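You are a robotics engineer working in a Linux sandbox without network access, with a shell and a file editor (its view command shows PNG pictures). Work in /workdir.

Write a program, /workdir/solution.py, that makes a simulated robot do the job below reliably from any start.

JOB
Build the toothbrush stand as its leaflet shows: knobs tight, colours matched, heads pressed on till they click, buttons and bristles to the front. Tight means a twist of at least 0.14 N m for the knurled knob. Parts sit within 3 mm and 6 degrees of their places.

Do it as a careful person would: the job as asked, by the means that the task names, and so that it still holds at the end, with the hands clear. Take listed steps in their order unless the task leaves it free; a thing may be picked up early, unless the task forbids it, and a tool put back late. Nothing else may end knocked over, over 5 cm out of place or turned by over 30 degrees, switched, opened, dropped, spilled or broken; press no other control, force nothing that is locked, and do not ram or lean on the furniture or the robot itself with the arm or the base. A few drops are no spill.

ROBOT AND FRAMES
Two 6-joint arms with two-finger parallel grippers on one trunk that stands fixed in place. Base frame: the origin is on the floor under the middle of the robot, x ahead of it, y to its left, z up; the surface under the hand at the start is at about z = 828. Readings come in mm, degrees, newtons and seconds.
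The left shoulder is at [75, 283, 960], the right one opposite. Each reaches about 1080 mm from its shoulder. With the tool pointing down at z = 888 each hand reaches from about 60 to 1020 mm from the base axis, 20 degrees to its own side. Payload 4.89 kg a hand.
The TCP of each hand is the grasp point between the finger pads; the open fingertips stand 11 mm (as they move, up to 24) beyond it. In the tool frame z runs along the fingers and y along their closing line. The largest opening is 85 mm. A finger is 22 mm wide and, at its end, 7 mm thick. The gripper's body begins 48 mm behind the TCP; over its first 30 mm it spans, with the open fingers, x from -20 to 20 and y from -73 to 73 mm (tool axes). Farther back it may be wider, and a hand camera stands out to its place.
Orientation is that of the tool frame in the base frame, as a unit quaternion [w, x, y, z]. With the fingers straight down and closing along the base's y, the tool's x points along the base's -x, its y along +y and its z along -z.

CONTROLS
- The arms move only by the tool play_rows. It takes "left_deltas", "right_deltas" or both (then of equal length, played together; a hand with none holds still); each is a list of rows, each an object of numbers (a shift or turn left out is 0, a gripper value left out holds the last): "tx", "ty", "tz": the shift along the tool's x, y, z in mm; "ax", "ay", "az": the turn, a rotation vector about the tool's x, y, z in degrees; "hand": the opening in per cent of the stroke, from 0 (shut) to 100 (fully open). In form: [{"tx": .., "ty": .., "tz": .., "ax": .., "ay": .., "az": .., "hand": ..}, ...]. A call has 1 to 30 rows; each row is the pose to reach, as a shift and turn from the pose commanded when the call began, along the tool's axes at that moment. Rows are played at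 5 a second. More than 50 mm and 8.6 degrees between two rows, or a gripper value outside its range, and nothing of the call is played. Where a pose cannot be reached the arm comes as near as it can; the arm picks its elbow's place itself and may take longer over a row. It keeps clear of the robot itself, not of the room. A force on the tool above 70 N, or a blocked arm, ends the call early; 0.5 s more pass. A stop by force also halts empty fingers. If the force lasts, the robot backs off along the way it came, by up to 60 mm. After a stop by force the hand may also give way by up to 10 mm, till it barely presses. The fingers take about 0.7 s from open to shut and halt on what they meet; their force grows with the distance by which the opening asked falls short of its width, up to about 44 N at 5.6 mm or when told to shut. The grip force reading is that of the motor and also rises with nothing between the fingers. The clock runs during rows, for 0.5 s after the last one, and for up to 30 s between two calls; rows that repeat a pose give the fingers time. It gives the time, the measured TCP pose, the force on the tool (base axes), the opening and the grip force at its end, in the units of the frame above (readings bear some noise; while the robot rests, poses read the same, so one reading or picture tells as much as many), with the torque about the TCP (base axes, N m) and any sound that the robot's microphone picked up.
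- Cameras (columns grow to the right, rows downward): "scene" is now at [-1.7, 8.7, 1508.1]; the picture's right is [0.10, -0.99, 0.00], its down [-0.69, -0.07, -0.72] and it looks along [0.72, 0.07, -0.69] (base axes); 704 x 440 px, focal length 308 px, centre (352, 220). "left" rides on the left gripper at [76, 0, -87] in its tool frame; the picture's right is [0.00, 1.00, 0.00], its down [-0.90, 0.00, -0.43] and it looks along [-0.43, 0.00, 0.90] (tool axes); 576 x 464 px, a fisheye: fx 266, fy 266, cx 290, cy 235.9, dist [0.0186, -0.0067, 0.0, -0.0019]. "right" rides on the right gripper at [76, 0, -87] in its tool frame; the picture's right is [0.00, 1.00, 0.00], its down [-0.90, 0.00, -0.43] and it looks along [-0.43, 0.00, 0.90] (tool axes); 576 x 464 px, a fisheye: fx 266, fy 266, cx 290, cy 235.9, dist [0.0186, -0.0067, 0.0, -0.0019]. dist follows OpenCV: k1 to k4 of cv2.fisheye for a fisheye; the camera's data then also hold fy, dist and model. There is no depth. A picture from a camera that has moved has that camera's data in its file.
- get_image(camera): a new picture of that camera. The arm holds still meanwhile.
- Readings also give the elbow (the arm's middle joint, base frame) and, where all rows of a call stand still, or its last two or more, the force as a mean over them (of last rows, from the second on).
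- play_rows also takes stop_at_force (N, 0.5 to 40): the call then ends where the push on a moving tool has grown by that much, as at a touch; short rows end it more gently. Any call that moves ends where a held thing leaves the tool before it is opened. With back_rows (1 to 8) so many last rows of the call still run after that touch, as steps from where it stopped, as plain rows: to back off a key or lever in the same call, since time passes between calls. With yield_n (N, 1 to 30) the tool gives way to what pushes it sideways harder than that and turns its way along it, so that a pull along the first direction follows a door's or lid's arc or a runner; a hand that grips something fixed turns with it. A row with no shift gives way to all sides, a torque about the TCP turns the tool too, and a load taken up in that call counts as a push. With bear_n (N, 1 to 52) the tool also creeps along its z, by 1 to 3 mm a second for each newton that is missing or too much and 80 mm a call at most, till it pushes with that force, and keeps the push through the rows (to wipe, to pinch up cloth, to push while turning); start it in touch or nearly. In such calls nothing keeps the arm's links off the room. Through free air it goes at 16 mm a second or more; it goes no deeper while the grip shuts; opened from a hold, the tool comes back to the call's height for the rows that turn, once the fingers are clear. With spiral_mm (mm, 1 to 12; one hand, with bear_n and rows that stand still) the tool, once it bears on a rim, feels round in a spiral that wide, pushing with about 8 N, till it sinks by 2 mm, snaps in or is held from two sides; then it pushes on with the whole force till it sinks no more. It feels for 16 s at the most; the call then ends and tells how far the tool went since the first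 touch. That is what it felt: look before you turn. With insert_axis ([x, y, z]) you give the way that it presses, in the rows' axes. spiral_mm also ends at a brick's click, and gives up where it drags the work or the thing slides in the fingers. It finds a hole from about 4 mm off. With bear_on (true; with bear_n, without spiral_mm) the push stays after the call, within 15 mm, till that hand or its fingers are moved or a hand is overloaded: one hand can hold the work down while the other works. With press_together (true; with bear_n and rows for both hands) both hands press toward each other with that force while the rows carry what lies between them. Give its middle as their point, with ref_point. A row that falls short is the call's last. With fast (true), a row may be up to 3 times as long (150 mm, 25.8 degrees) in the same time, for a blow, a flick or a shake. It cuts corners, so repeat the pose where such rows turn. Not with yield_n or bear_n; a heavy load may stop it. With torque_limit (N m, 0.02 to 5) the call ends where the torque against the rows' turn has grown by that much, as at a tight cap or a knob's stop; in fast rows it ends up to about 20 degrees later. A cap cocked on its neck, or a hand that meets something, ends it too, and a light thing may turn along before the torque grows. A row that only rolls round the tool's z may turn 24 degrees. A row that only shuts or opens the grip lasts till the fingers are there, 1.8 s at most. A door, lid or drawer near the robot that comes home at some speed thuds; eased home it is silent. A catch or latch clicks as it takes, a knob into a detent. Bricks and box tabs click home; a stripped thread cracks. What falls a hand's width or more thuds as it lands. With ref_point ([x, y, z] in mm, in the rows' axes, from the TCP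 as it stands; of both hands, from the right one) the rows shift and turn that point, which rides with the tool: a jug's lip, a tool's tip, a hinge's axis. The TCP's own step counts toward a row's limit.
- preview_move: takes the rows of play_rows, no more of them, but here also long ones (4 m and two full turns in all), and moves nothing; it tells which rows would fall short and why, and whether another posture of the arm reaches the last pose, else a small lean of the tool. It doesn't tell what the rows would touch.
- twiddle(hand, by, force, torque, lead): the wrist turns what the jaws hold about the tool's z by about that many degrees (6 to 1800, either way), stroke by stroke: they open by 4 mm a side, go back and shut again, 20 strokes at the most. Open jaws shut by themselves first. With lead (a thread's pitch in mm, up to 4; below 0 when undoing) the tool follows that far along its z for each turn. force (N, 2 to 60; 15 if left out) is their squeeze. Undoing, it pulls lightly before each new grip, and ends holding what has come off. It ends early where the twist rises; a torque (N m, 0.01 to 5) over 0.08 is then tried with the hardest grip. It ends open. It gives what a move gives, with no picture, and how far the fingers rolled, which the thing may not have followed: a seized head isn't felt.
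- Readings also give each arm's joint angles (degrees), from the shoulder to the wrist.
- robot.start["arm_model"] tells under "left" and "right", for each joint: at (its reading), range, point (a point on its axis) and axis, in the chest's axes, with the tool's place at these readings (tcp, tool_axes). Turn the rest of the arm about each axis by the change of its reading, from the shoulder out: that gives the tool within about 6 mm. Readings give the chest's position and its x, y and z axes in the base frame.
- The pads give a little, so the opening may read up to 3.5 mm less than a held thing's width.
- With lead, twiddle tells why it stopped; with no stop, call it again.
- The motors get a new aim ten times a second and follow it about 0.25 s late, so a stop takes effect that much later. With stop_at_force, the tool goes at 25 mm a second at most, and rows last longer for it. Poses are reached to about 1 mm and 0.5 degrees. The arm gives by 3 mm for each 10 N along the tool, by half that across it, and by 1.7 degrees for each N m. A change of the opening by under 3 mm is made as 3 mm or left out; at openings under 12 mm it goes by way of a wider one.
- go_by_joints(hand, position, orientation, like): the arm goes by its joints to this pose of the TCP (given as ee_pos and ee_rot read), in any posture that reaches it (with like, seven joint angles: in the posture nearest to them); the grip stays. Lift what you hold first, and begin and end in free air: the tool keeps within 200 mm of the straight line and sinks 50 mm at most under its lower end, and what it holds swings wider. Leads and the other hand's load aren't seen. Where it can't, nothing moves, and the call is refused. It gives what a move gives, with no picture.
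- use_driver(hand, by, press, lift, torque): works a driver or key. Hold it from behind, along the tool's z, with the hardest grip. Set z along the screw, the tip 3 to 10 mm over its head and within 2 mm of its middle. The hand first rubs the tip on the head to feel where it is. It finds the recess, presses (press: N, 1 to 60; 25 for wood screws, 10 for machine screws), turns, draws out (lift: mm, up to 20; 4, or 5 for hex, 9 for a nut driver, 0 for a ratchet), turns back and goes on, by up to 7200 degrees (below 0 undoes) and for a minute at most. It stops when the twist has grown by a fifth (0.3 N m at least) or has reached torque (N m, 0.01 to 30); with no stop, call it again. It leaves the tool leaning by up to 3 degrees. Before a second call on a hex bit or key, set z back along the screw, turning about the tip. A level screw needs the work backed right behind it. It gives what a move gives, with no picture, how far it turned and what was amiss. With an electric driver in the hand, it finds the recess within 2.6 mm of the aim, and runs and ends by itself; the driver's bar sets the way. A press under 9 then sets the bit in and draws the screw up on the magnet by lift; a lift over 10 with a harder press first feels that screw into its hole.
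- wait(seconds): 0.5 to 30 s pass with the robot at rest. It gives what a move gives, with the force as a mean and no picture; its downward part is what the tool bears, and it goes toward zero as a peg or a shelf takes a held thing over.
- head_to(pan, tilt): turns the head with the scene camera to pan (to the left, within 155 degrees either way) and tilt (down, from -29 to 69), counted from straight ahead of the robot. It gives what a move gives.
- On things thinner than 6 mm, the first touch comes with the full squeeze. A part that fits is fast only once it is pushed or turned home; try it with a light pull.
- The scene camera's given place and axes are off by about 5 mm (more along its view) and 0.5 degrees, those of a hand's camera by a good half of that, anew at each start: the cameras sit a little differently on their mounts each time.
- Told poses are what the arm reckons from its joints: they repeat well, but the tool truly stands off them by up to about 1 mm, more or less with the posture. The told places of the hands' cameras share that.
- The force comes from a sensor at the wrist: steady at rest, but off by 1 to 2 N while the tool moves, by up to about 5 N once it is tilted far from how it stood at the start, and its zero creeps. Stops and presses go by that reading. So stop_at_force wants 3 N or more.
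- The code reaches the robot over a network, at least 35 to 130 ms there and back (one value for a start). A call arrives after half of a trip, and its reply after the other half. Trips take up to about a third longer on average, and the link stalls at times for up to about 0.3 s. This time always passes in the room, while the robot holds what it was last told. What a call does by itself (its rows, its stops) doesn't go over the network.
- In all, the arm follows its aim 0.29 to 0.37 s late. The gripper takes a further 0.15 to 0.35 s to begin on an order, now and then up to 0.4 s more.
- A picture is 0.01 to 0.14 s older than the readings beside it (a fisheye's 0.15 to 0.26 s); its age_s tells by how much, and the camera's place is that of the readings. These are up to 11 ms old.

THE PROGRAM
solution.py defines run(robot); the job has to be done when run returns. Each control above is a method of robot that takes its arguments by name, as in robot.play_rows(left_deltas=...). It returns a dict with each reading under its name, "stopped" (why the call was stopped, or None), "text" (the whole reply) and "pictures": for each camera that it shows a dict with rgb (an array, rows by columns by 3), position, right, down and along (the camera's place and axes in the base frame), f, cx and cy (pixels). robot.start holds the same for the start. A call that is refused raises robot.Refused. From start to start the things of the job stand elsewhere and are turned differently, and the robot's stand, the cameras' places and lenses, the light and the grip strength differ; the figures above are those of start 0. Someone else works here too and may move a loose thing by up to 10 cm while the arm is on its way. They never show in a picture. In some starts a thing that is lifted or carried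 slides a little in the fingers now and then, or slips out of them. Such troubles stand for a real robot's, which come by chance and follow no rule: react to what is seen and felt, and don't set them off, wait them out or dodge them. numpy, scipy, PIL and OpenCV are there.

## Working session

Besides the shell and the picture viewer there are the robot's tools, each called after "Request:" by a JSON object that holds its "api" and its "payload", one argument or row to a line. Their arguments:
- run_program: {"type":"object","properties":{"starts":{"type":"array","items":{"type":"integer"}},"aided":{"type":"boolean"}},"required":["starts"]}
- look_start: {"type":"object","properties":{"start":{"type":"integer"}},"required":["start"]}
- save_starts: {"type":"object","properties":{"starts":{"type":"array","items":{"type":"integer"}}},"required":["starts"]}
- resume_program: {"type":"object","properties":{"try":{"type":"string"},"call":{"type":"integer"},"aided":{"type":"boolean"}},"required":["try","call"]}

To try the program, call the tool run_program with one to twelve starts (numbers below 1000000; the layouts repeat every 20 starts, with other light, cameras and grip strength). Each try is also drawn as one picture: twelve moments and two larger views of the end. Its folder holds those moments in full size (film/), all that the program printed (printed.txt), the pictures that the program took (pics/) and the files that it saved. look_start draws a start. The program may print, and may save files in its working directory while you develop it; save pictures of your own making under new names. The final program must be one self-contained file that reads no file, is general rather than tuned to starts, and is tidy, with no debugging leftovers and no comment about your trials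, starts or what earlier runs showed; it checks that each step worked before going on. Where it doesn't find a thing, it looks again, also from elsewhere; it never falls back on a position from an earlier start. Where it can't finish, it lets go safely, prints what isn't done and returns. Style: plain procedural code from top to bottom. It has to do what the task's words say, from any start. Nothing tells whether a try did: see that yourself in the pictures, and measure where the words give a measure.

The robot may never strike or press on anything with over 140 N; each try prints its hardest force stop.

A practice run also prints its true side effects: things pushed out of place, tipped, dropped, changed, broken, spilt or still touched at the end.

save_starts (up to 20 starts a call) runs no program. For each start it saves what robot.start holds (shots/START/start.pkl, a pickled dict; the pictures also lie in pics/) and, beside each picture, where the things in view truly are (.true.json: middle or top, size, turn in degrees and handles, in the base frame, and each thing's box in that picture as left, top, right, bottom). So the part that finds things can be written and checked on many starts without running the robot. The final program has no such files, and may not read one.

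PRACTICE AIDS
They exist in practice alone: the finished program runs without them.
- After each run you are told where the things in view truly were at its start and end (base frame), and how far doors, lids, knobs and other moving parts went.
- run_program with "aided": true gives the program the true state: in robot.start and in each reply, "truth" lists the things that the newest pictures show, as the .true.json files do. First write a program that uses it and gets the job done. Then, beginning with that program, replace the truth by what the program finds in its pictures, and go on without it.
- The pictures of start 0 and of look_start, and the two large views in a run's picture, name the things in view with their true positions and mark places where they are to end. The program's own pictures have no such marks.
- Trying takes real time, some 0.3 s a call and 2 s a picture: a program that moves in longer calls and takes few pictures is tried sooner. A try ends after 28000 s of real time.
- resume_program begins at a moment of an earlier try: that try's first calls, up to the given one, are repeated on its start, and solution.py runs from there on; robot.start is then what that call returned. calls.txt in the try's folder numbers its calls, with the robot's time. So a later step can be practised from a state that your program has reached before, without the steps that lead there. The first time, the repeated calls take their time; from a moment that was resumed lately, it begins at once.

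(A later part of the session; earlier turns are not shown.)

View /workdir/v/a.png

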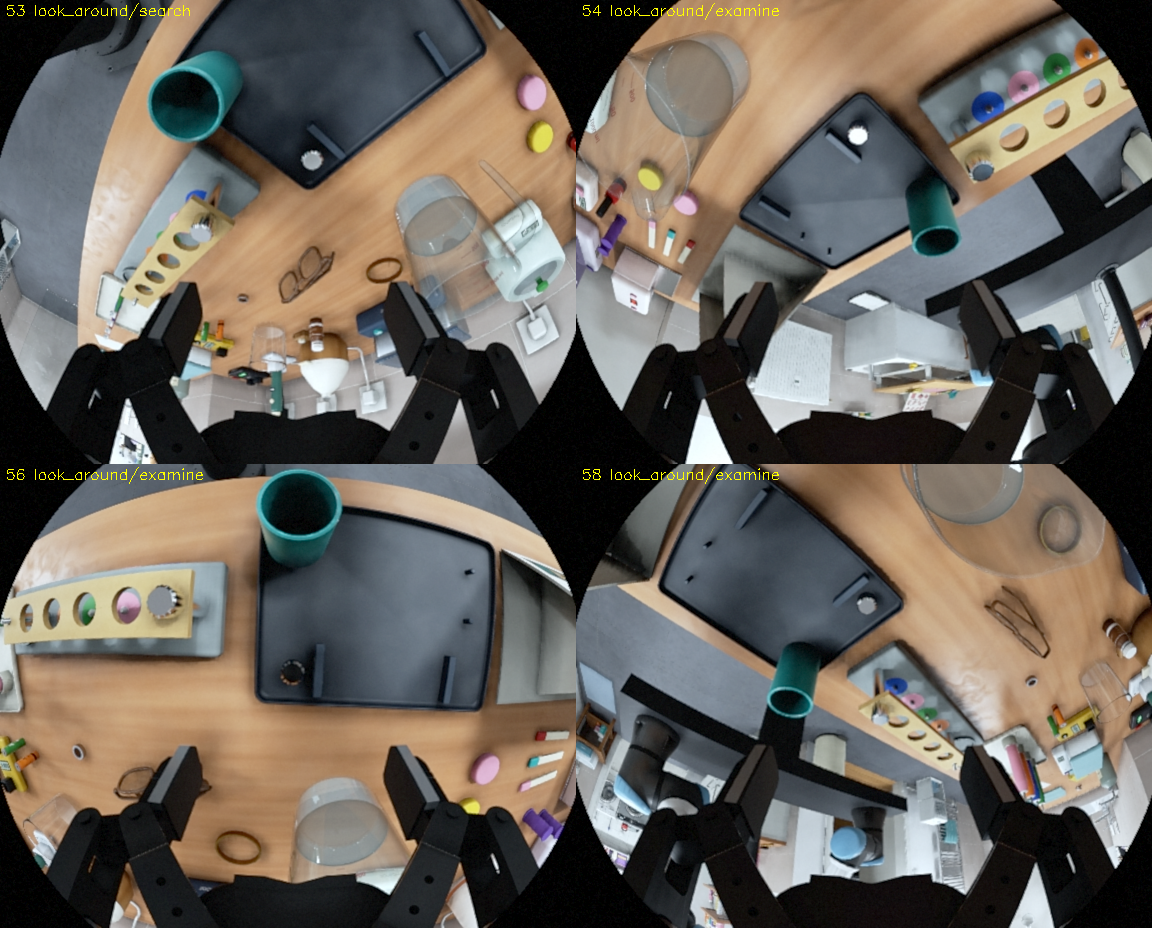

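```bash
cd /workdir; ls; wc -l src/*.py; cat t_y.py
```

```text
__pycache__
build.sh
core.py
core_old.py
dev_cal.py
dev_col.py
dev_geo.py
dev_reach.py
dev_truth.py
dev_truth2.py
devlib.py
e1.py
e2.py
e3.py
e4.py
ed.py
explib.py
grips.pkl
lint.py
mkdrop.py
mkdrop2.py
mkdrop3.py
old
pics
rec.sh
runs
shots
solution.py
src
start0
t_base.py
t_br.py
t_cal.py
t_cl.py
t_d.py
t_data.py
t_det.py
t_ev.py
t_ex.py
t_fall.py
t_fall2.py
t_fc.py
t_find.py
t_fit.py
t_fit2.py
t_ge.py
t_gl.py
t_gl2.py
t_gr.py
t_gs.py
t_h.py
t_h2.py
t_h3.py
t_h4.py
t_h5.py
t_k.py
t_kn.py
t_lab.py
t_lab2.py
t_lab3.py
t_leaf.py
t_lp.py
t_ly.py
t_m.py
t_m2.py
t_m3.py
t_mock.py
t_n.py
t_plan.py
t_prof.py
t_rad.py
t_rand.py
t_reg.py
t_reg2.py
t_sh.py
t_sp.py
t_tray.py
t_way.py
t_wb.py
t_x.py
t_y.py
t_z.py
t_z2.py
t_z3.py
t_z4.py
v
   141 src/a_head.py
    94 src/b_arm.py
   173 src/c_move.py
   343 src/d_see.py
   140 src/e_world.py
   287 src/f_find.py
   158 src/g_survey.py
   202 src/h_plan.py
   535 src/i_handle.py
    74 src/j_main.py
    30 src/z_data.py
    32 src/z_drop.py
    27 src/z_jam.py
     1 src/z_none.py
   129 src/z_phys.py
     9 src/z_res.py
    29 src/z_sl.py
  2404 total
from t_n import *
D=load('046_start267'); C.state.update(edge=D['edge'],holders=D['holders'],working='left')
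v=view(D,58); sheet(D,[53,54,56,58],2)
p=cur(D,58); p.update(at=np.array([726.6,252,832.2]),axes=C.yaw_axes(70),lost=False)
print(D['trays'], (p['at']-D['trays']['left']['at'])@C.yaw_axes(D['trays']['left']['yaw']))
b=C.obstacles([p])
for cr in (False,True):
    p['cramped']=cr; res=[]
    for pose,c in C.grasps(p):
        balls=C.gripper_shape(C.wide(p)); cen=pose[:3]+balls[:,:3]@C.tool_axes(pose).T
        d=C.distances(cen,b)-balls[:,3]; i,j=np.unravel_index(d.argmin(),d.shape)
        res.append((round(C.clearance('left',pose,balls,b)[1],1),round(d.min(),1),pose.round().tolist(),i,b[i,:3].round().tolist(),b[i,12:15].tolist(),balls[j].round().tolist()))
    res.sort(key=lambda r:-r[0])
    for r in res[:4]: print(cr,r)
```

```bash
cd /workdir; cat src/h_plan.py
```

```text
# ---------------------------------------------------------------- choosing a grip
# A grip is the foot and the axes of a part in the tool frame. A target is the point where the
# foot is to end, how far above it the way down begins, the yaws allowed (None: any) and the
# part's lean (0: it stands; 90 either way: it lies, and the yaws are the tool's).

def by_web(part):
    """A plate whose edges can't be got at is taken by the web between two holes."""
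    return part["kind"] == "plate" and bool(part.get("cramped"))


def grasp_of(part):
    return WEB_GRASP if by_web(part) else GRASP[part["kind"]]


def wide(part):
    """The opening with which the fingers pass the part."""
    usual = 14 if part["kind"] in ("handle", "head") else 18
    return grasp_of(part)[2] + (21 if by_web(part) else 9 if part.get("cramped") else usual)


def grasps(part):
    """The poses from which the part could be taken, each with how awkward it is."""
    kind, at, axes = part["kind"], part["at"], part["axes"]
    height, depth, width = grasp_of(part)
    radius, length = SIZE[kind]
    lying = abs(axes[2, 2]) < 0.7
    if by_web(part):
        options = [((0, 0, height), abs(tilt) / 4, bearing(way * axes[:, 1]), tilt - np.degrees(np.arcsin(way * axes[2, 1])))
                   for way in (-1, 1) for tilt in (0, -10, 10, -20, 20)]
    elif kind == "plate":
        options = [((along, 0, height), abs(along) / 40, bearing(way * axes[:, 0]),
                    tilt - np.degrees(np.arcsin(way * axes[2, 0])))
                   for along in (0, -45, 45, -70, 70) for way in (-1, 1) for tilt in (0, -10, 10) if abs(axes[2, 1]) < 0.2]
    elif upright(part):
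        row = yaw_of(part) if kind == "head" else rim_through(part)  # the fingers have to close along this
        yaws = yaw_of(part) + np.arange(0, 360, 15) if row is None else (row - 90, row + 90)
        tilts = (0, -10, 10, -20, 20, -30, 30, -38) + (38, 46) * part.get("cramped", False)
        options = [((0, 0, height), 0, yaw, tilt) for tilt in tilts for yaw in yaws]
    elif lying:
        options = [((0, 0, height), number, bearing(way * axes[:, 2]), tilt) for way in (-1, 1)
                   for number, height in enumerate(FALLEN_GRASPS[kind]) for tilt in range(-35, 56, 10)]
    else:
        options = [((0, 0, length - height), 0, yaw, tilt) for yaw in range(0, 360, 30) for tilt in (-35, 55)]
    beyond = fingertip(width) - depth if kind == "plate" or upright(part) else 2.0
    floor = floor_under(middle_of(part))
    asides = (0, -5, 5) if part.get("cramped") and kind != "plate" else (0,)  # how far off the pads' middle the part may be
    for offset, cost, yaw, tilt in options:
        point = at + axes @ offset
        corner = beyond * np.cos(np.radians(tilt)) + 11 * abs(np.sin(np.radians(tilt)))
        point[2] = corner + max(floor + 2.5, point[2] - (3 + 0.45 * radius if lying else corner))
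        for yaw, aside in itertools.product(wrap(yaw) + np.array([-360, 0, 360]), asides):
            if abs(yaw) < 200:
                pose = make_pose(point + aside * heading(yaw), yaw, tilt)
                pose[:3] -= (fingertip(width) - beyond) * tool_axes(pose)[:, 2]
                yield pose, cost + (not lying) * abs(tilt) / 15 + (yaw / 100) ** 2 + abs(aside) / 5


def grip_at(part, place, axes):
    return axes.T @ (part["at"] - place), axes.T @ part["axes"]


def pose_for(grip, foot, yaw, lean=0.0):
    """The pose with that yaw in which the gripped part stands upright, or leans, with its foot at the point."""
    offset, axes = grip
    pose = make_pose(foot, yaw, wrap(np.degrees(np.arctan2(axes[0, 2], -axes[2, 2])) + lean))
    pose[:3] -= tool_axes(pose) @ offset
    return pose


def tool_yaws(grip, yaws):
    """The tool's yaws that give the gripped part one of the yaws allowed."""
    if yaws is None:
        return np.arange(-180.0, 181.0, 15.0)
    own = bearing(tool_axes(pose_for(grip, np.zeros(3), 0)) @ grip[1][:, 0])
    options = np.add.outer(wrap(np.array(yaws) - own), (-360, 0, 360)).ravel()
    return options[np.abs(options) < 200]


def rating(hand, pose, rise, balls, blocks):
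    """What it costs in reach, room and tilt to come down on a pose; infinite if it can't be done."""
    spare = min(arm_shape(hand, pose)[0], arm_shape(hand, raised(pose, rise))[0])
    if abs(pose[4]) > 70 or spare < 2 or clearance(hand, pose, balls, blocks)[1] < 1.5:
        return np.inf
    gap = min(clearance(hand, raised(pose, height), balls, blocks)[1] for height in (12, 40))
    return np.inf if gap < 3 else max(0, 25 - spare) / 15 + max(0, 14 - gap) / 3 + (pose[4] / 42) ** 2


def clear_height(part, pose):
    """How far above a grasp the fingertips are clear of the part's top."""
    radius, height = SIZE[part["kind"]]
    top = middle_of(part)[2] + max(height / 2 * abs(part["axes"][2, 2]), radius)
    return max(30.0, top + 42 - pose[2])


def best_placing(hand, part, grip, targets, blocks, start_yaw, limit=np.inf):
    """The cheapest way to bring a gripped part to one of the targets: cost, target, tool yaw."""
    best = (limit, None, None)
    for number, (foot, rise, yaws, lean) in enumerate(targets):
        balls = gripper_shape(wide(part))
        if lean:
            balls = np.r_[balls, load_shape(dict(part, grip=grip))]
        options = [(0.15 * number + (yaw / 100) ** 2 + abs(yaw - start_yaw) / 200, yaw)
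                   for yaw in (yaws if lean else tool_yaws(grip, yaws))]
        for cost, yaw in sorted(options):
            if cost < best[0]:
                cost += rating(hand, pose_for(grip, foot, yaw, lean), rise + 12, balls, blocks)
                best = min(best, (cost, targets[number], yaw), key=lambda option: option[0])
    return best


def times_tried(part, pose):
    """How often the part has been reached for in much this way."""
    return sum(np.linalg.norm(pose[:3] - tried[:3]) < 12 and abs(wrap(2 * (pose[3] - tried[3]))) < 50
               and abs(pose[4] - tried[4]) < 15 for tried in part.get("tried", ()))


def choose_grip(part, targets):
    """The best hand, grasp pose, target and yaw at the target; None if there is no way."""
    blocks = obstacles([part])
    options = [(cost + 0.8 * (hand != state["working"]) + 3 * times_tried(part, pose), hand, pose)
               for pose, cost in grasps(part) for hand in state["mount"]]
    best, plan, hopeless = np.inf, None, set()
    for cost, hand, pose in sorted(options, key=lambda option: option[0]):
        if cost >= best:
            break
        if (hand, pose[4]) in hopeless:
            continue
        cost += rating(hand, pose, clear_height(part, pose), gripper_shape(wide(part)), blocks)
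        if cost < best:
            grip = grip_at(part, pose[:3], tool_axes(pose))
            more, target, yaw = best_placing(hand, part, grip, targets, blocks, pose[3], best - cost)
            if target is not None:
                best, plan = cost + more, (hand, pose, target, yaw)
            elif plan is None and part["kind"] in ("spacer", "knob", "beaker") and upright(part):
                hopeless.add((hand, pose[4]))
    return plan


def pressing_pose(hand, point):
    """Where the hand's shut fingers can hold the tray down, as near the point as may be."""
    blocks = obstacles()
    spots = level_grid(point, 140, 140, 10.0).reshape(-1, 3)
    spots[:, 2] = floor_under(spots)
    spots = spots[(spots[:, 2] == state["table"] + TRAY_FLOOR) & (distances(spots + UP * 16, blocks).min(0) > 12)]
    for spot in sorted(spots, key=lambda spot: np.linalg.norm(spot - point)):
        outward = bearing(spot - state["shoulder"][hand])
        for tilt, turn in itertools.product((0, -20, -35, -43, -50), (0, -15, 15)):
            pose = make_pose(spot + UP * (4 - 11 * np.sin(np.radians(tilt))), outward + turn, tilt)
            pose[:3] -= fingertip(0) * tool_axes(pose)[:, 2]
            if rating(hand, pose, 40, gripper_shape(0), blocks) < np.inf:
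                return pose
    raise Trouble("there is no way to hold the tray down")


def seat_target(part):
    """The part's place on the stand."""
    kind, yaw = part["kind"], state["base"]["yaw"]
    height, entry = SEAT[kind]
    yaws = {"plate": (yaw, yaw + 180), "handle": (yaw,), "head": (yaw,)}.get(kind)
    return on_base(part["along"], height), entry, yaws, 0


def free_spots(part, reach):
    """Places on the counter or in the dark tray for a part that reaches so far to either side, each with its merit."""
    left, right = (state["trays"][hand]["at"] for hand in ("left", "right"))
    blocks = np.r_[obstacles([part]), [tray_block("right")]]
    spots = level_grid((left + right) / 2 - (40, 0, 0), 80, 400, 20.0).reshape(-1, 3)
    spots[:, 2] = floor_under(spots)
    spots = spots[spots[:, 2] < state["table"] + TRAY_FLOOR + 1]
    points = (spots[:, None] + np.linspace(-reach, reach, 7)).reshape(-1, 3)
    room, inside = (gaps.reshape(-1, 7).min(1) - SIZE[part["kind"]][0]
                    for gaps in (room_at(points, blocks), points[:, 0] - state["edge"]))
    toppling = 75 * (part["kind"] == "handle")
    merit = np.minimum(room, 45) + np.minimum(inside, 45 + toppling) - 0.08 * np.abs(spots[:, 1])
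    return [(merit[number], spots[number]) for number in np.flatnonzero((room > 12) & (inside > 15))]


def standing_targets(part):
    """Free places where the part can be stood, to be taken up again in another way."""
    plate, targets = part["kind"] == "plate", []
    options = [(merit, spot, (yaw, yaw + 180) if plate else None) for yaw in (range(0, 180, 15) if plate else [0])
               for merit, spot in free_spots(part, 100 * plate * heading(yaw))]
    for _, spot, yaws in sorted(options, key=lambda option: -option[0]):
        if len(targets) < 8 and all(np.linalg.norm(spot - target[0]) > 35 for target in targets):
            targets.append((spot, 15.0, yaws, 0))
    return targets


def lying_targets(part):
    """Free places where the part can be laid so that a hand can then take it from its top end and stand it up."""
    (radius, length), blocks, targets = SIZE[part["kind"]], obstacles([part]), []
    options = [(merit - 20 * heading(way)[0], spot, way) for way in range(90, 271, 30)
               for merit, spot in free_spots(part, heading(way) * (length / 2 - 0.5 * radius))]
    for _, spot, way in sorted(options, key=lambda option: -option[0])[:80]:
        laid = dict(part, at=spot + UP * radius - heading(way) * length / 2, axes=lying_axes(way), cramped=False)
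        steep = [pose for pose, cost in grasps(laid) if tool_axes(pose)[:, 2] @ heading(way) < -0.5]
        if len(targets) < 24 and any(rating(hand, pose, 40, gripper_shape(wide(laid)), blocks) < np.inf
                                     for pose in steep[:10] for hand in SIDE):
            targets += [(laid["at"] + UP * 4, 15.0, (wrap(way + 90 - lean),), lean) for lean in (-90, 90)]
    return targets
```

```bash
cd /workdir; cat src/i_handle.py
```

```text
# ---------------------------------------------------------------- taking and placing

NUDGES = [np.zeros(3)] * 2 + [radius * heading(angle + first) for radius, first in ((1.6, 0), (3.0, 30))
                              for angle in (180, 0, 60, -120, -60, 120)]
GRIP_PLAY = {  # how far a part may well sit off in the fingers: ahead, aside, up, and turned about those
    "spacer": (0.7, 0.7, 3, 0, 0, 0), "knob": (0.7, 0.7, 3, 0, 0, 0), "plate": (4, 3, 2, 0.5, 4, 2),
    "handle": (0.3, 0.8, 3, 0.3, 1, 0), "head": (1, 1.5, 2, 0.5, 0.5, 0), "beaker": (3, 1.5, 2, 0.5, 2, 0),
}
SEAT_PLAY = {  # the same on the stand
    "spacer": (0.7, 0.7, 1.2, 0, 0, 0), "knob": (0.5, 0.5, 4, 0, 0, 0), "plate": (4, 4, 4, 2, 2, 2),
    "handle": (0.4, 0.4, 4, 1, 1, 0), "head": (1.5, 1.5, 3, 0.3, 0.3, 0), "beaker": (3, 3, 3, 6, 6, 0),
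}
SLIDES = {"spacer": 35, "handle": 60, "beaker": 25}  # how far these may slide down and still be held
SLIDE_PLAY, SWING_PLAY = (0.1, 0.5, 3, 0.2, 0.3, 0), (0.5, 1, 3, 2, 2, 0)
SEATED_WITHIN = {"spacer": 40.0, "plate": 5.0, "handle": 5.0, "knob": 2.8, "head": 3.0, "beaker": 2.5}


def holds(part):
    """Whether the fingers, told to shut, still have the part between them; a handle or head may hang by its thin end."""
    return opening_of(part["held"]) > (2.5 if part["kind"] in HOLDERS else grasp_of(part)[2] - 4.5)


def in_hand(part):
    """Notes and returns where the held part's foot now is."""
    place, axes = measured(part["held"])
    part["at"], part["axes"] = place + axes @ part["grip"][0], axes @ part["grip"][1]
    return part["at"]


def look_for_beaker(hand, beaker):
    """Looks for the beaker from higher up, where the fingers do not hide it."""
    lift(hand, 80)
    beaker["lost"] = not find_upright(look_around(hand, beaker["at"], SEARCH_LOOKS[:2]), beaker, beaker["at"], 105)
    if beaker["lost"]:
        search(beaker)


def look_again(hand, part):
    """Looks at a part from just above, and at the beaker if it is near; returns whether the way down is as planned."""
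    views, before = [look(hand)], part["at"]
    if not find_upright(views, part, before, 25, (before[2] - floor_under(before),)):
        raise Trouble("the %s is not where it was" % name_of(part))
    moved = np.linalg.norm(part["at"] - before)
    if moved > 6 and part["kind"] == "head":
        part["fallen"] = True
        raise Trouble("the %s has been moved, and may have been turned" % name_of(part))
    for beaker in parts_of("beaker", placed=False, lost=False):
        before = beaker["at"]
        if beaker is part or not upright(beaker) or np.linalg.norm(before - part["at"]) > 220:
            continue
        if not find_upright(views, beaker, before, 105) and not part.get("looked round"):
            part["looked round"] = True
            look_for_beaker(hand, beaker)
            return False
        moved = max(moved, np.linalg.norm(beaker["at"] - before))
    return moved < 6


def take(hand, part, pose, fresh):
    """Grips the part, after one more look unless it was just seen. Returns False if it has to be planned anew."""
    use(hand)
    height, before = clear_height(part, pose), part["at"]
    above = raised(pose, height)
    if not fresh and part["kind"] == "head" and pose[4] > 5:  # from straight above it would hide itself
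        above = within_reach(hand, make_pose(above, pose[3]), 3)
    travel(hand, above, wide(part))
    if not fresh and not look_again(hand, part):
        return False
    pose = pose + np.r_[part["at"] - before, 0, 0]
    part.setdefault("tried", []).append(pose)
    if abs(above[4] - pose[4]) > 1:
        glide(hand, [raised(pose, height)])
    entry = pose - np.r_[12 * tool_axes(pose)[:, 2], 0, 0] if by_web(part) else raised(pose, height - 14)
    glide(hand, [entry, pose], step=14, stop_at_force=10)
    if not -3.6 < set_opening(hand, 0) - grasp_of(part)[2] < 4:
        part.setdefault("missed", []).append(middle_of(part))
        raise Trouble("the fingers missed the %s" % name_of(part))
    offset, axes = grip_at(part, *measured(hand))
    squared = Rotation.align_vectors([axes[:, 2] * (1, 0, 1)], [axes[:, 2]])[0].as_matrix()
    part.update(held=hand, grip=(offset * (1, 0, 1), squared @ axes))  # the pads centre and square it
    return True


def lift(hand, height):
    glide(hand, [within_reach(hand, raised(pose_of(hand), height), 0)], step=15 if len(carried(hand)) else 25)


def sideways_lean(hand):
    return np.degrees(np.arcsin(measured(hand)[1][2, 1]))


def rock(hand, part, by, rise):
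    """Leans the hand sideways about the foot of the part in its fingers, and raises it."""
    move = np.array([UP * rise, heading(pose_of(hand)[3]) * by]) @ measured(hand)[1]
    count, pivot = int(abs(by) / 8) + 1, part["grip"][0] + 9 * part["grip"][1][:, 2]
    if play(hand, [make_row(*move * k / count) for k in range(1, count + 1)], ref_point=pivot.tolist())["stopped"]:
        raise Trouble("the %s hand was stopped while rocking the %s" % (hand, name_of(part)))


def rock_out(hand, part):
    """Pulls at a wedged part and rocks it from side to side, with a new grip for each stroke, till it is free."""
    for way in (1, -1) * 10:
        rise = 7.0
        rock(hand, part, 0, rise)
        for _ in range(14):
            loose, far_enough = np.linalg.norm(force_on(hand)) < 7, way * sideways_lean(hand) > 24
            if loose and rise > 24:
                return
            if far_enough and not loose:
                break
            more = np.clip(0.4 * (force_on(hand)[2] + 20), -3, 8)
            rock(hand, part, 0 if far_enough else 7 * way, more)
            rise += more
        rock(hand, part, -9 * way, -8)
        set_opening(hand, 30)
        rock(hand, part, 0, 8 - rise)
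        set_opening(hand, 0)
    raise Trouble("the %s is stuck" % name_of(part))


def work_loose(part):
    """Gets a gripped part off the tray's rim, while the other hand holds the tray down."""
    hand, helper, foot = part["held"], other(part["held"]), part["at"]
    part["fallen"] = True
    state["busy"] = [post(foot, 35, 80), post(foot + UP * 80, 100, 400)]
    try:
        pose = pressing_pose(helper, foot)
        travel(helper, raised(pose, 40), 0)
        glide(helper, [raised(pose, 8), raised(pose, -10)])
        for _ in range(5):
            shift(helper, -UP * np.clip(0.3 * (48 - force_on(helper)[2]), -8, 8))
        rock_out(hand, part)
    except Trouble:
        part["held"] = False
        set_opening(hand, 45)
        raise
    finally:
        rock(hand, part, -sideways_lean(hand), 25)
        lift(helper, 70)
        park(helper)
        state["busy"] = []


def fit_held(view, part, height, swing, play, reaches):
    """Fits the held part, supposing that the fingertips have it at that height and that it has swung so far about them."""
    tool = measured(part["held"])[1]
    pinch, outline = part["at"] + pinch_height(part) * part["axes"][:, 2], outline_of(part)
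    axes = Rotation.from_rotvec(swing * tool[:, 1], degrees=True).as_matrix() @ part["axes"]
    frame = np.stack([np.cross(tool[:, 1], axes[:, 2]), tool[:, 1], axes[:, 2]], 1)
    at, axes, share, count = fit_outline([view], lambda view, at, axes: outline(view, at - height * axes[:, 2], axes),
                                         pinch, axes, play, reaches, frame)
    return at - height * axes[:, 2], axes, share, count


def pinch_height(part):
    offset, axes = part["grip"]
    return (20 * UP - offset) @ axes[:, 2]


def measure_grip(view, part):
    """Measures how the part sits in the fingers, if the view shows it; a long part may have slid down or swung."""
    kind, height, foot = part["kind"], pinch_height(part), in_hand(part)
    if kind in SLIDES:
        slid = [fit_held(view, part, height + slide, 0, SLIDE_PLAY, (4, 2)) for slide in range(0, SLIDES[kind], 5)]
        best = max(slid, key=lambda fit: fit[3])
        if best[3] > slid[0][3] + 4:
            height += (foot - best[0]) @ part["axes"][:, 2]
    best = fit_held(view, part, height, 0, GRIP_PLAY[kind], (5, 2.5, 1.5))
    if kind == "handle" and best[2] < 0.4:
        swung = max((fit_held(view, part, height, swing, SWING_PLAY, (6, 3, 1.5))
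                     for height in range(85, 135, 6) for swing in range(-42, 43, 6)), key=lambda fit: fit[3])
        best = swung if swung[3] > max(best[3] + 12, 40) else best
    if best[2] > 0.25:
        part.update(at=best[0], axes=best[1])
        part["grip"] = grip_at(part, *measured(part["held"]))


def poise(part, foot, yaw, yaws):
    """Brings the held part upright, its foot to the point, turned to whichever yaw allowed is nearest."""
    hand, plate = part["held"], part["kind"] == "plate"
    if yaws is not None:
        yaw = min(tool_yaws(part["grip"], yaws), key=lambda option: abs(option - yaw), default=yaw)
    risen = raised(pose_of(hand), max(foot[2] - in_hand(part)[2], 0))
    glide(hand, [risen, pose_for(part["grip"], foot, yaw)], step=20, stop_at_force=20)
    for _ in range(3):
        miss, twist = foot - in_hand(part), plate * (yaw - pose_of(hand)[3])
        if np.hypot(miss[0], miss[1]) + 1.85 * abs(twist) < (0.85 if plate else 0.65):
            break
        if plate:
            glide(hand, [pose_of(hand) + np.r_[miss, twist, 0]])
        else:
            shift(hand, miss)


def feel_down(part, level, force):
    """Lowers the held part till it touches; returns how far above the level its foot then is."""
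    shift(part["held"], UP * (level - in_hand(part)[2]), stop_at_force=force)
    if not holds(part):
        raise Trouble("the %s slipped out" % name_of(part))
    return in_hand(part)[2] - level


def hover(part, yaw):
    """Carries the held part to just above its place, finding the stand anew if need be; returns a view from there."""
    hand, kind = part["held"], part["kind"]
    for again in (False, True):
        if again:
            locate_stand(hand)
        foot, entry, _, _ = seat_target(part)
        pose = pose_for(part["grip"], foot + UP * (entry + 12 + SAG.get(kind, 0)), yaw)
        if kind in SAG:
            pose = within_reach(hand, pose, 0)
        elif by_web(part):  # the plate is held beside the discs, so as not to hide them
            pose[:3] += 20 * heading(yaw)
        elif kind == "plate":
            pose[:3] -= 70 * heading(yaw + 90) * np.sign(heading(yaw + 90)[0])
        travel(hand, pose)
        view = look(hand)
        if follow_stand([view]) or kind == "beaker":  # the beaker hides most of the stand
            break
    return view


def aim(view, part):
    """Measures the held part in the view; returns where its foot is to go."""
    measure_grip(view, part)
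    if part["kind"] == "handle" and part["axes"][2, 2] < 0.99:
        raise Trouble("the %s has swung in the fingers" % name_of(part))
    foot = seat_target(part)[0]
    if part["kind"] == "head":
        handle = parts_of("handle", colour=part["colour"])[0]
        at, axes, share, _ = fit_outline([view], outline_of(handle), seat_target(handle)[0], np.eye(3),
                                         (1.5, 1.5, 0, 0.7, 0.7, 0), (5, 2.5, 1.5))
        if share > 0.3:
            foot = at + axes[:, 2] * SEAT["head"][0]
    return foot


def insert(part, yaw):
    """Carries the held part to the stand and lowers it into its place, feeling for the way in."""
    hand, kind = part["held"], part["kind"]
    foot = aim(hover(part, yaw), part)
    _, entry, yaws, _ = seat_target(part)
    if kind == "plate":
        glide(hand, [pose_for(part["grip"], foot + UP * (entry + 12), yaw)])
    for attempt, nudge in enumerate(NUDGES):
        if attempt == 1 and kind != "plate":
            view = look(hand)
            follow_stand([view])
            foot = aim(view, part)
        poise(part, foot + UP * (entry + 3) + yaw_axes(yaw) @ nudge, yaw, yaws)
        if kind == "plate" and not plate_starts(part, foot[2] + entry):
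            short = entry
        else:
            short = feel_down(part, foot[2] - 3, 4) - 3
        if 2 < short < entry - 10:  # well in, but rubbing: give way sideways and push harder
            shift(hand, 0.3 * force_on(hand) * (1, 1, 0))
            short = feel_down(part, foot[2] - 3, 9) - 3
        if short < SEATED_WITHIN[kind]:
            return
        lift(hand, entry + 4 - short)
    raise Trouble("the %s does not go into its place" % name_of(part))


def plate_starts(part, level):
    """Lowers the plate a little way onto the rods; returns whether both have entered."""
    hand, lean = part["held"], part["grip"][1][:, 2]
    short = feel_down(part, level - 6, 3)
    measure_grip(look(hand), part)
    return short < 2.5 and np.degrees(np.linalg.norm(part["grip"][1][:, 2] - lean)) < 1.2


def let_go(part):
    """Opens the fingers and lifts them clear of the part."""
    hand = part["held"]
    in_hand(part)
    part["held"] = False
    set_opening(hand, wide(part))
    lift(hand, clear_height(part, pose_of(hand)))


def set_down(part, target, yaw):
    """Stands or lays the held part on the counter."""
    foot, _, _, lean = target
    travel(part["held"], pose_for(part["grip"], foot + UP * 22, yaw, lean))
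    feel_down(part, foot[2] - 14, 4)
    let_go(part)
    part["at"][2] = foot[2]
    part["lost"] = bool(part.get("fallen"))
    if not lean:
        part["axes"] = yaw_axes(yaw_of(part))


def inspect(views, part):
    """Notes whether the views show the part on its seat (placed); it is done if it is also fast there."""
    kind = part["kind"]
    seat, square = seat_target(part)[0] - UP * TRAVEL.get(kind, 0) * part.get("fast", 0), yaw_axes(state["base"]["yaw"])
    reaches = (12, 6, 3, 1.5) if kind == "beaker" else (6, 3, 1.5)
    at, axes, share, _ = fit_outline(views, outline_of(dict(part, axes=square)), seat, square, SEAT_PLAY[kind], reaches)
    there = np.linalg.norm((at - seat)[:2]) < 4 and abs(at[2] - seat[2]) < 5 + TRAVEL.get(kind, 0)
    least = 0.47 if kind in ("spacer", "knob") and not part.get("placed") else 0.3  # a bare rod looks a little like them
    part["placed"] = bool(share > least and there and axes[2, 2] > 0.998)
    part["done"] = part["placed"] and part.get("fast", kind in ("spacer", "plate", "beaker"))
    if part["placed"]:
        part.update(at=np.r_[at[:2], seat[2]], axes=axes)


def press_head(part):
    """Presses the head, which rests on its shaft, down till it clicks."""
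    if not part.get("held"):
        hand, pose, _, _ = plan_for(part, seat_target(part))
        take(hand, part, pose, True)
    hand, state["clicked"] = part["held"], False
    for push in (TRAVEL["head"] + 8, 7, 6, 5, 5, 4, 4):
        shift(hand, -UP * push, step=6)
        if state["clicked"] or force_on(hand)[2] > 50:
            break
    shift(hand, UP * 0.5 * max(force_on(hand)[2], 0), step=8)
    part["fast"] = state["clicked"]


def side_view(along, turn):
    """A view of the handles there, from as near as a hand can get to the side that lies so far round from the front."""
    point, way = on_base(along, 85), state["base"]["yaw"] - 90 + turn
    blocks, balls = obstacles(), gripper_shape(STROKE)
    sides = sorted(itertools.product(range(-60, 61, 15), SIDE),
                   key=lambda side: abs(side[0]) + 35 * (side[1] != state["working"]))
    for (aside, hand), (rise, tilt) in itertools.product(sides, ((45, -25), (58, -15), (45, 0), (60, 15))):
        ahead = arm_azimuth(hand, point)
        camera = point + 200 * (np.cos(np.radians(rise)) * heading(way + aside) + np.sin(np.radians(rise)) * UP)
        pose = make_pose(camera, ahead + wrap(way + aside + 180 - ahead), tilt)
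        pose[:3] -= tool_axes(pose) @ CAMERA
        if min(np.subtract(clearance(hand, pose, balls, blocks), (8, 14))) > 0:
            use(hand)
            travel(hand, pose, STROKE)
            break
    return look(state["working"])


def turn_handle(part):
    """Turns a seated handle to the front, or else halfway: lifted a little or, if its head is on, by that."""
    foot, entry, (front,), _ = seat_target(part)
    rise = 30
    for head in parts_of("head", colour=part["colour"], placed=True):
        part, foot, rise = dict(head, axes=part["axes"], tried=[]), head["at"], 0
    for goal in (front, front + wrap(yaw_of(part) - front) / 2):
        plan = choose_grip(part, [(foot, entry, (goal,), 0)])
        if plan:
            hand, pose, _, yaw = plan
            take(hand, part, pose, True)
            lift(hand, rise)
            poise(part, foot + rise * UP, yaw, (goal,))
            feel_down(part, foot[2] - 3, 4)
            let_go(part)
            return
    raise Trouble("there is no way to turn the %s" % name_of(part))


def face_front(part):
    """Checks that a handle is on its seat, and turns it till its button faces the front."""
    for _ in range(4):
        view = side_view(part["along"], 0)
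        inspect([view], part)
        if not part["placed"]:
            return
        yaw = label_yaw([view], part)
        for turn in (72, 144, -144, -72):
            if yaw is None:
                yaw = label_yaw([side_view(part["along"], turn)], part)
        if yaw is None:
            raise Trouble("the button of the %s is not to be seen" % name_of(part))
        if abs(wrap(yaw - state["base"]["yaw"])) < (4.8 if parts_of("head", colour=part["colour"], placed=True) else 3.3):
            part["done"] = part["fast"] = True
            return
        part["axes"] = yaw_axes(yaw)
        turn_handle(part)


def roll(hand, by, **options):
    count = int(np.ceil(abs(by) / 24))
    return play(hand, [make_row((0, 0, 0), (0, 0, by * k / count)) for k in range(1, count + 1)], **options)


def room_to_turn(knob):
    """The hand that can best turn the knob, the middle of the yaws open to it, and their span."""
    blocks, point = obstacles([knob]), on_base(knob["along"], SEAT["knob"][0] + 28)
    balls, sweeps = gripper_shape(32), {}
    for hand in state["mount"]:
        yaws = [yaw for yaw in range(-230, 231, 5)
                if min(np.subtract(clearance(hand, make_pose(point, yaw), balls, blocks), (3, 4))) > 0]
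        sweeps[hand] = max(np.split(yaws, np.flatnonzero(np.diff(yaws) > 5) + 1), key=len)
    hand = max(sweeps, key=lambda hand: len(sweeps[hand]) + 20 * (hand == state["working"] and len(sweeps[hand]) > 30))
    if len(sweeps[hand]) < 16:
        raise Trouble("there is no room to turn the knob")
    return hand, (sweeps[hand][0] + sweeps[hand][-1]) / 2, min(312.0, np.ptp(sweeps[hand]) - 10)


def tighten(knob):
    """Spins the knob down its rod with long, light strokes, then twists it tight."""
    hand, middle, sweep = room_to_turn(knob)
    if knob.get("held") == hand and abs(pose_of(hand)[4]) < 3 and abs(knob["grip"][0][0]) < 3:
        knob["held"] = False
        set_opening(hand, 32)
    else:
        if knob.get("held"):
            let_go(knob)
        use(hand)
        yaw = np.clip(0, middle - sweep / 2, middle + sweep / 2)
        travel(hand, within_reach(hand, make_pose(on_base(knob["along"], SEAT["knob"][0] + 63), yaw), 0), 32)
        follow_stand([look(hand)])
        pose = make_pose(on_base(knob["along"], SEAT["knob"][0] + 28), yaw)
        glide(hand, [raised(pose, 22), pose], step=12, stop_at_force=10)
    point, turned, stopped = on_base(knob["along"], SEAT["knob"][0] + 28), 0.0, None
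    while turned + sweep < 5.3 * 360 and not stopped:
        roll(hand, pose_of(hand)[3] - middle - sweep / 2)
        glide(hand, [make_pose(point - UP * turned / 360, middle + sweep / 2)])
        if set_opening(hand, 20) < 20.4:
            knob["placed"] = False
            raise Trouble("the knob is not on its rod")
        stopped = roll(hand, sweep, torque_limit=0.1)["stopped"]
        turned += middle + sweep / 2 - pose_of(hand)[3]
        set_opening(hand, 32)
    roll(hand, pose_of(hand)[3] - middle)
    glide(hand, [make_pose(point - UP * turned / 360, middle)])
    for _ in range(3):
        knob["done"] = "torque asked" in call("twiddle", hand=hand, by=900, lead=1.0, torque=0.2)["text"]
        if knob["done"]:
            break
    knob["at"] = on_base(knob["along"], SEAT["knob"][0] - TRAVEL["knob"])
    lift(hand, 45)
    if not knob["done"]:
        raise Trouble("the knob does not get tight")


def plan_for(part, seat):
    """How to take the part: straight to its seat if possible, else to a place from where that will be."""
    standing = upright(part) or part["kind"] == "plate"
    choices = [standing_targets(part)]
    if not standing:
        choices.append(lying_targets(part))
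    elif rim_through(part) is None:
        choices.insert(0, [seat])
    for cramped, targets in itertools.product((False, True), choices):
        part["cramped"] = cramped
        plan = choose_grip(part, targets)
        if plan:
            return plan
    part.setdefault("missed", []).append(middle_of(part))
    raise Trouble("there is no way to take the %s" % name_of(part))


def advance(part, fresh):
    """Takes the part a step on: to a better place for a new grip, or to its seat, where it is made fast."""
    kind, seat = part["kind"], seat_target(part)
    if not part.get("placed"):
        hand, pose, target, yaw = plan_for(part, seat)
        if not take(hand, part, pose, fresh):
            return
        if rim_through(part) is not None:
            work_loose(part)
        lift(hand, 35)
        if target is not seat:
            set_down(part, target, yaw)
            return
        insert(part, yaw)
        in_hand(part)
        part["placed"] = True
    if kind == "knob":
        tighten(part)
        return
    if kind == "head":
        press_head(part)
    if part.get("held"):
        let_go(part)
    if kind == "handle":
        face_front(part)
    elif kind == "beaker":
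        inspect([look(state["working"])] + locate_stand(state["working"]), part)
    else:
        inspect([look(state["working"])], part)
    if not part["done"]:
        raise Trouble("the %s is not seen to be home" % name_of(part))


def recover(part):
    """Frees the hand after a mishap, and finds out where the stand is and whether the part is on it."""
    hand, kind = state["working"], part["kind"]
    call("wait", seconds=1.0)
    seat, entry, _, _ = seat_target(part)
    if part.get("held"):
        in_hand(part)
    near_seat = "at" in part and np.linalg.norm((part["at"] - seat)[:2]) < 60
    if part.get("held") and holds(part) and not part.get("placed"):
        lift(hand, max(25, near_seat * (seat[2] + entry + 12 - part["at"][2])))
        measure_grip(look(hand), part)
        targets = standing_targets(part) + lying_targets(part)
        _, target, yaw = best_placing(hand, part, part["grip"], targets, obstacles(), pose_of(hand)[3])
        if target is not None:
            part["fallen"] = part.get("fallen") or bool(target[3])
            set_down(part, target, yaw)
            locate_stand(hand)
            return
        feel_down(part, state["table"], 4)
    if kind == "spacer" and near_seat and np.linalg.norm((part["at"] - seat)[:2]) < 4:
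        part["placed"] = part.get("placed") or part["at"][2] < seat[2] + entry - 5
    part.update(fallen=bool(part.get("fallen") or part.get("held") or near_seat), held=False, lost=True)
    set_opening(hand, max(wide(part), opening_of(hand)))
    lift(hand, 60)
    if near_seat:
        views = locate_stand(hand)
        if not (kind == "knob" and part.get("placed")):  # the fingers tell better whether a knob is still on
            inspect(views + look_around(hand, seat + UP * SIZE[kind][1] / 2, SEAT_LOOKS), part)
        part["lost"] = not part["placed"]


def install(part, along):
    """Brings a part to its place on the stand and makes it fast; tries again after a mishap."""
    part["along"], mishap, deadline = along, False, state["reply"]["time"] + 700
    for _ in range(12):
        if state["reply"]["time"] > deadline:
            break
        try:
            if mishap:
                recover(part)
            mishap, fresh = False, part["lost"]
            if part.get("done") or (part["lost"] and not search(part)):
                return
            advance(part, fresh)
        except Exception as trouble:
            print("Mishap:", trouble)
            mishap = True
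    if mishap:
        recover(part)
```

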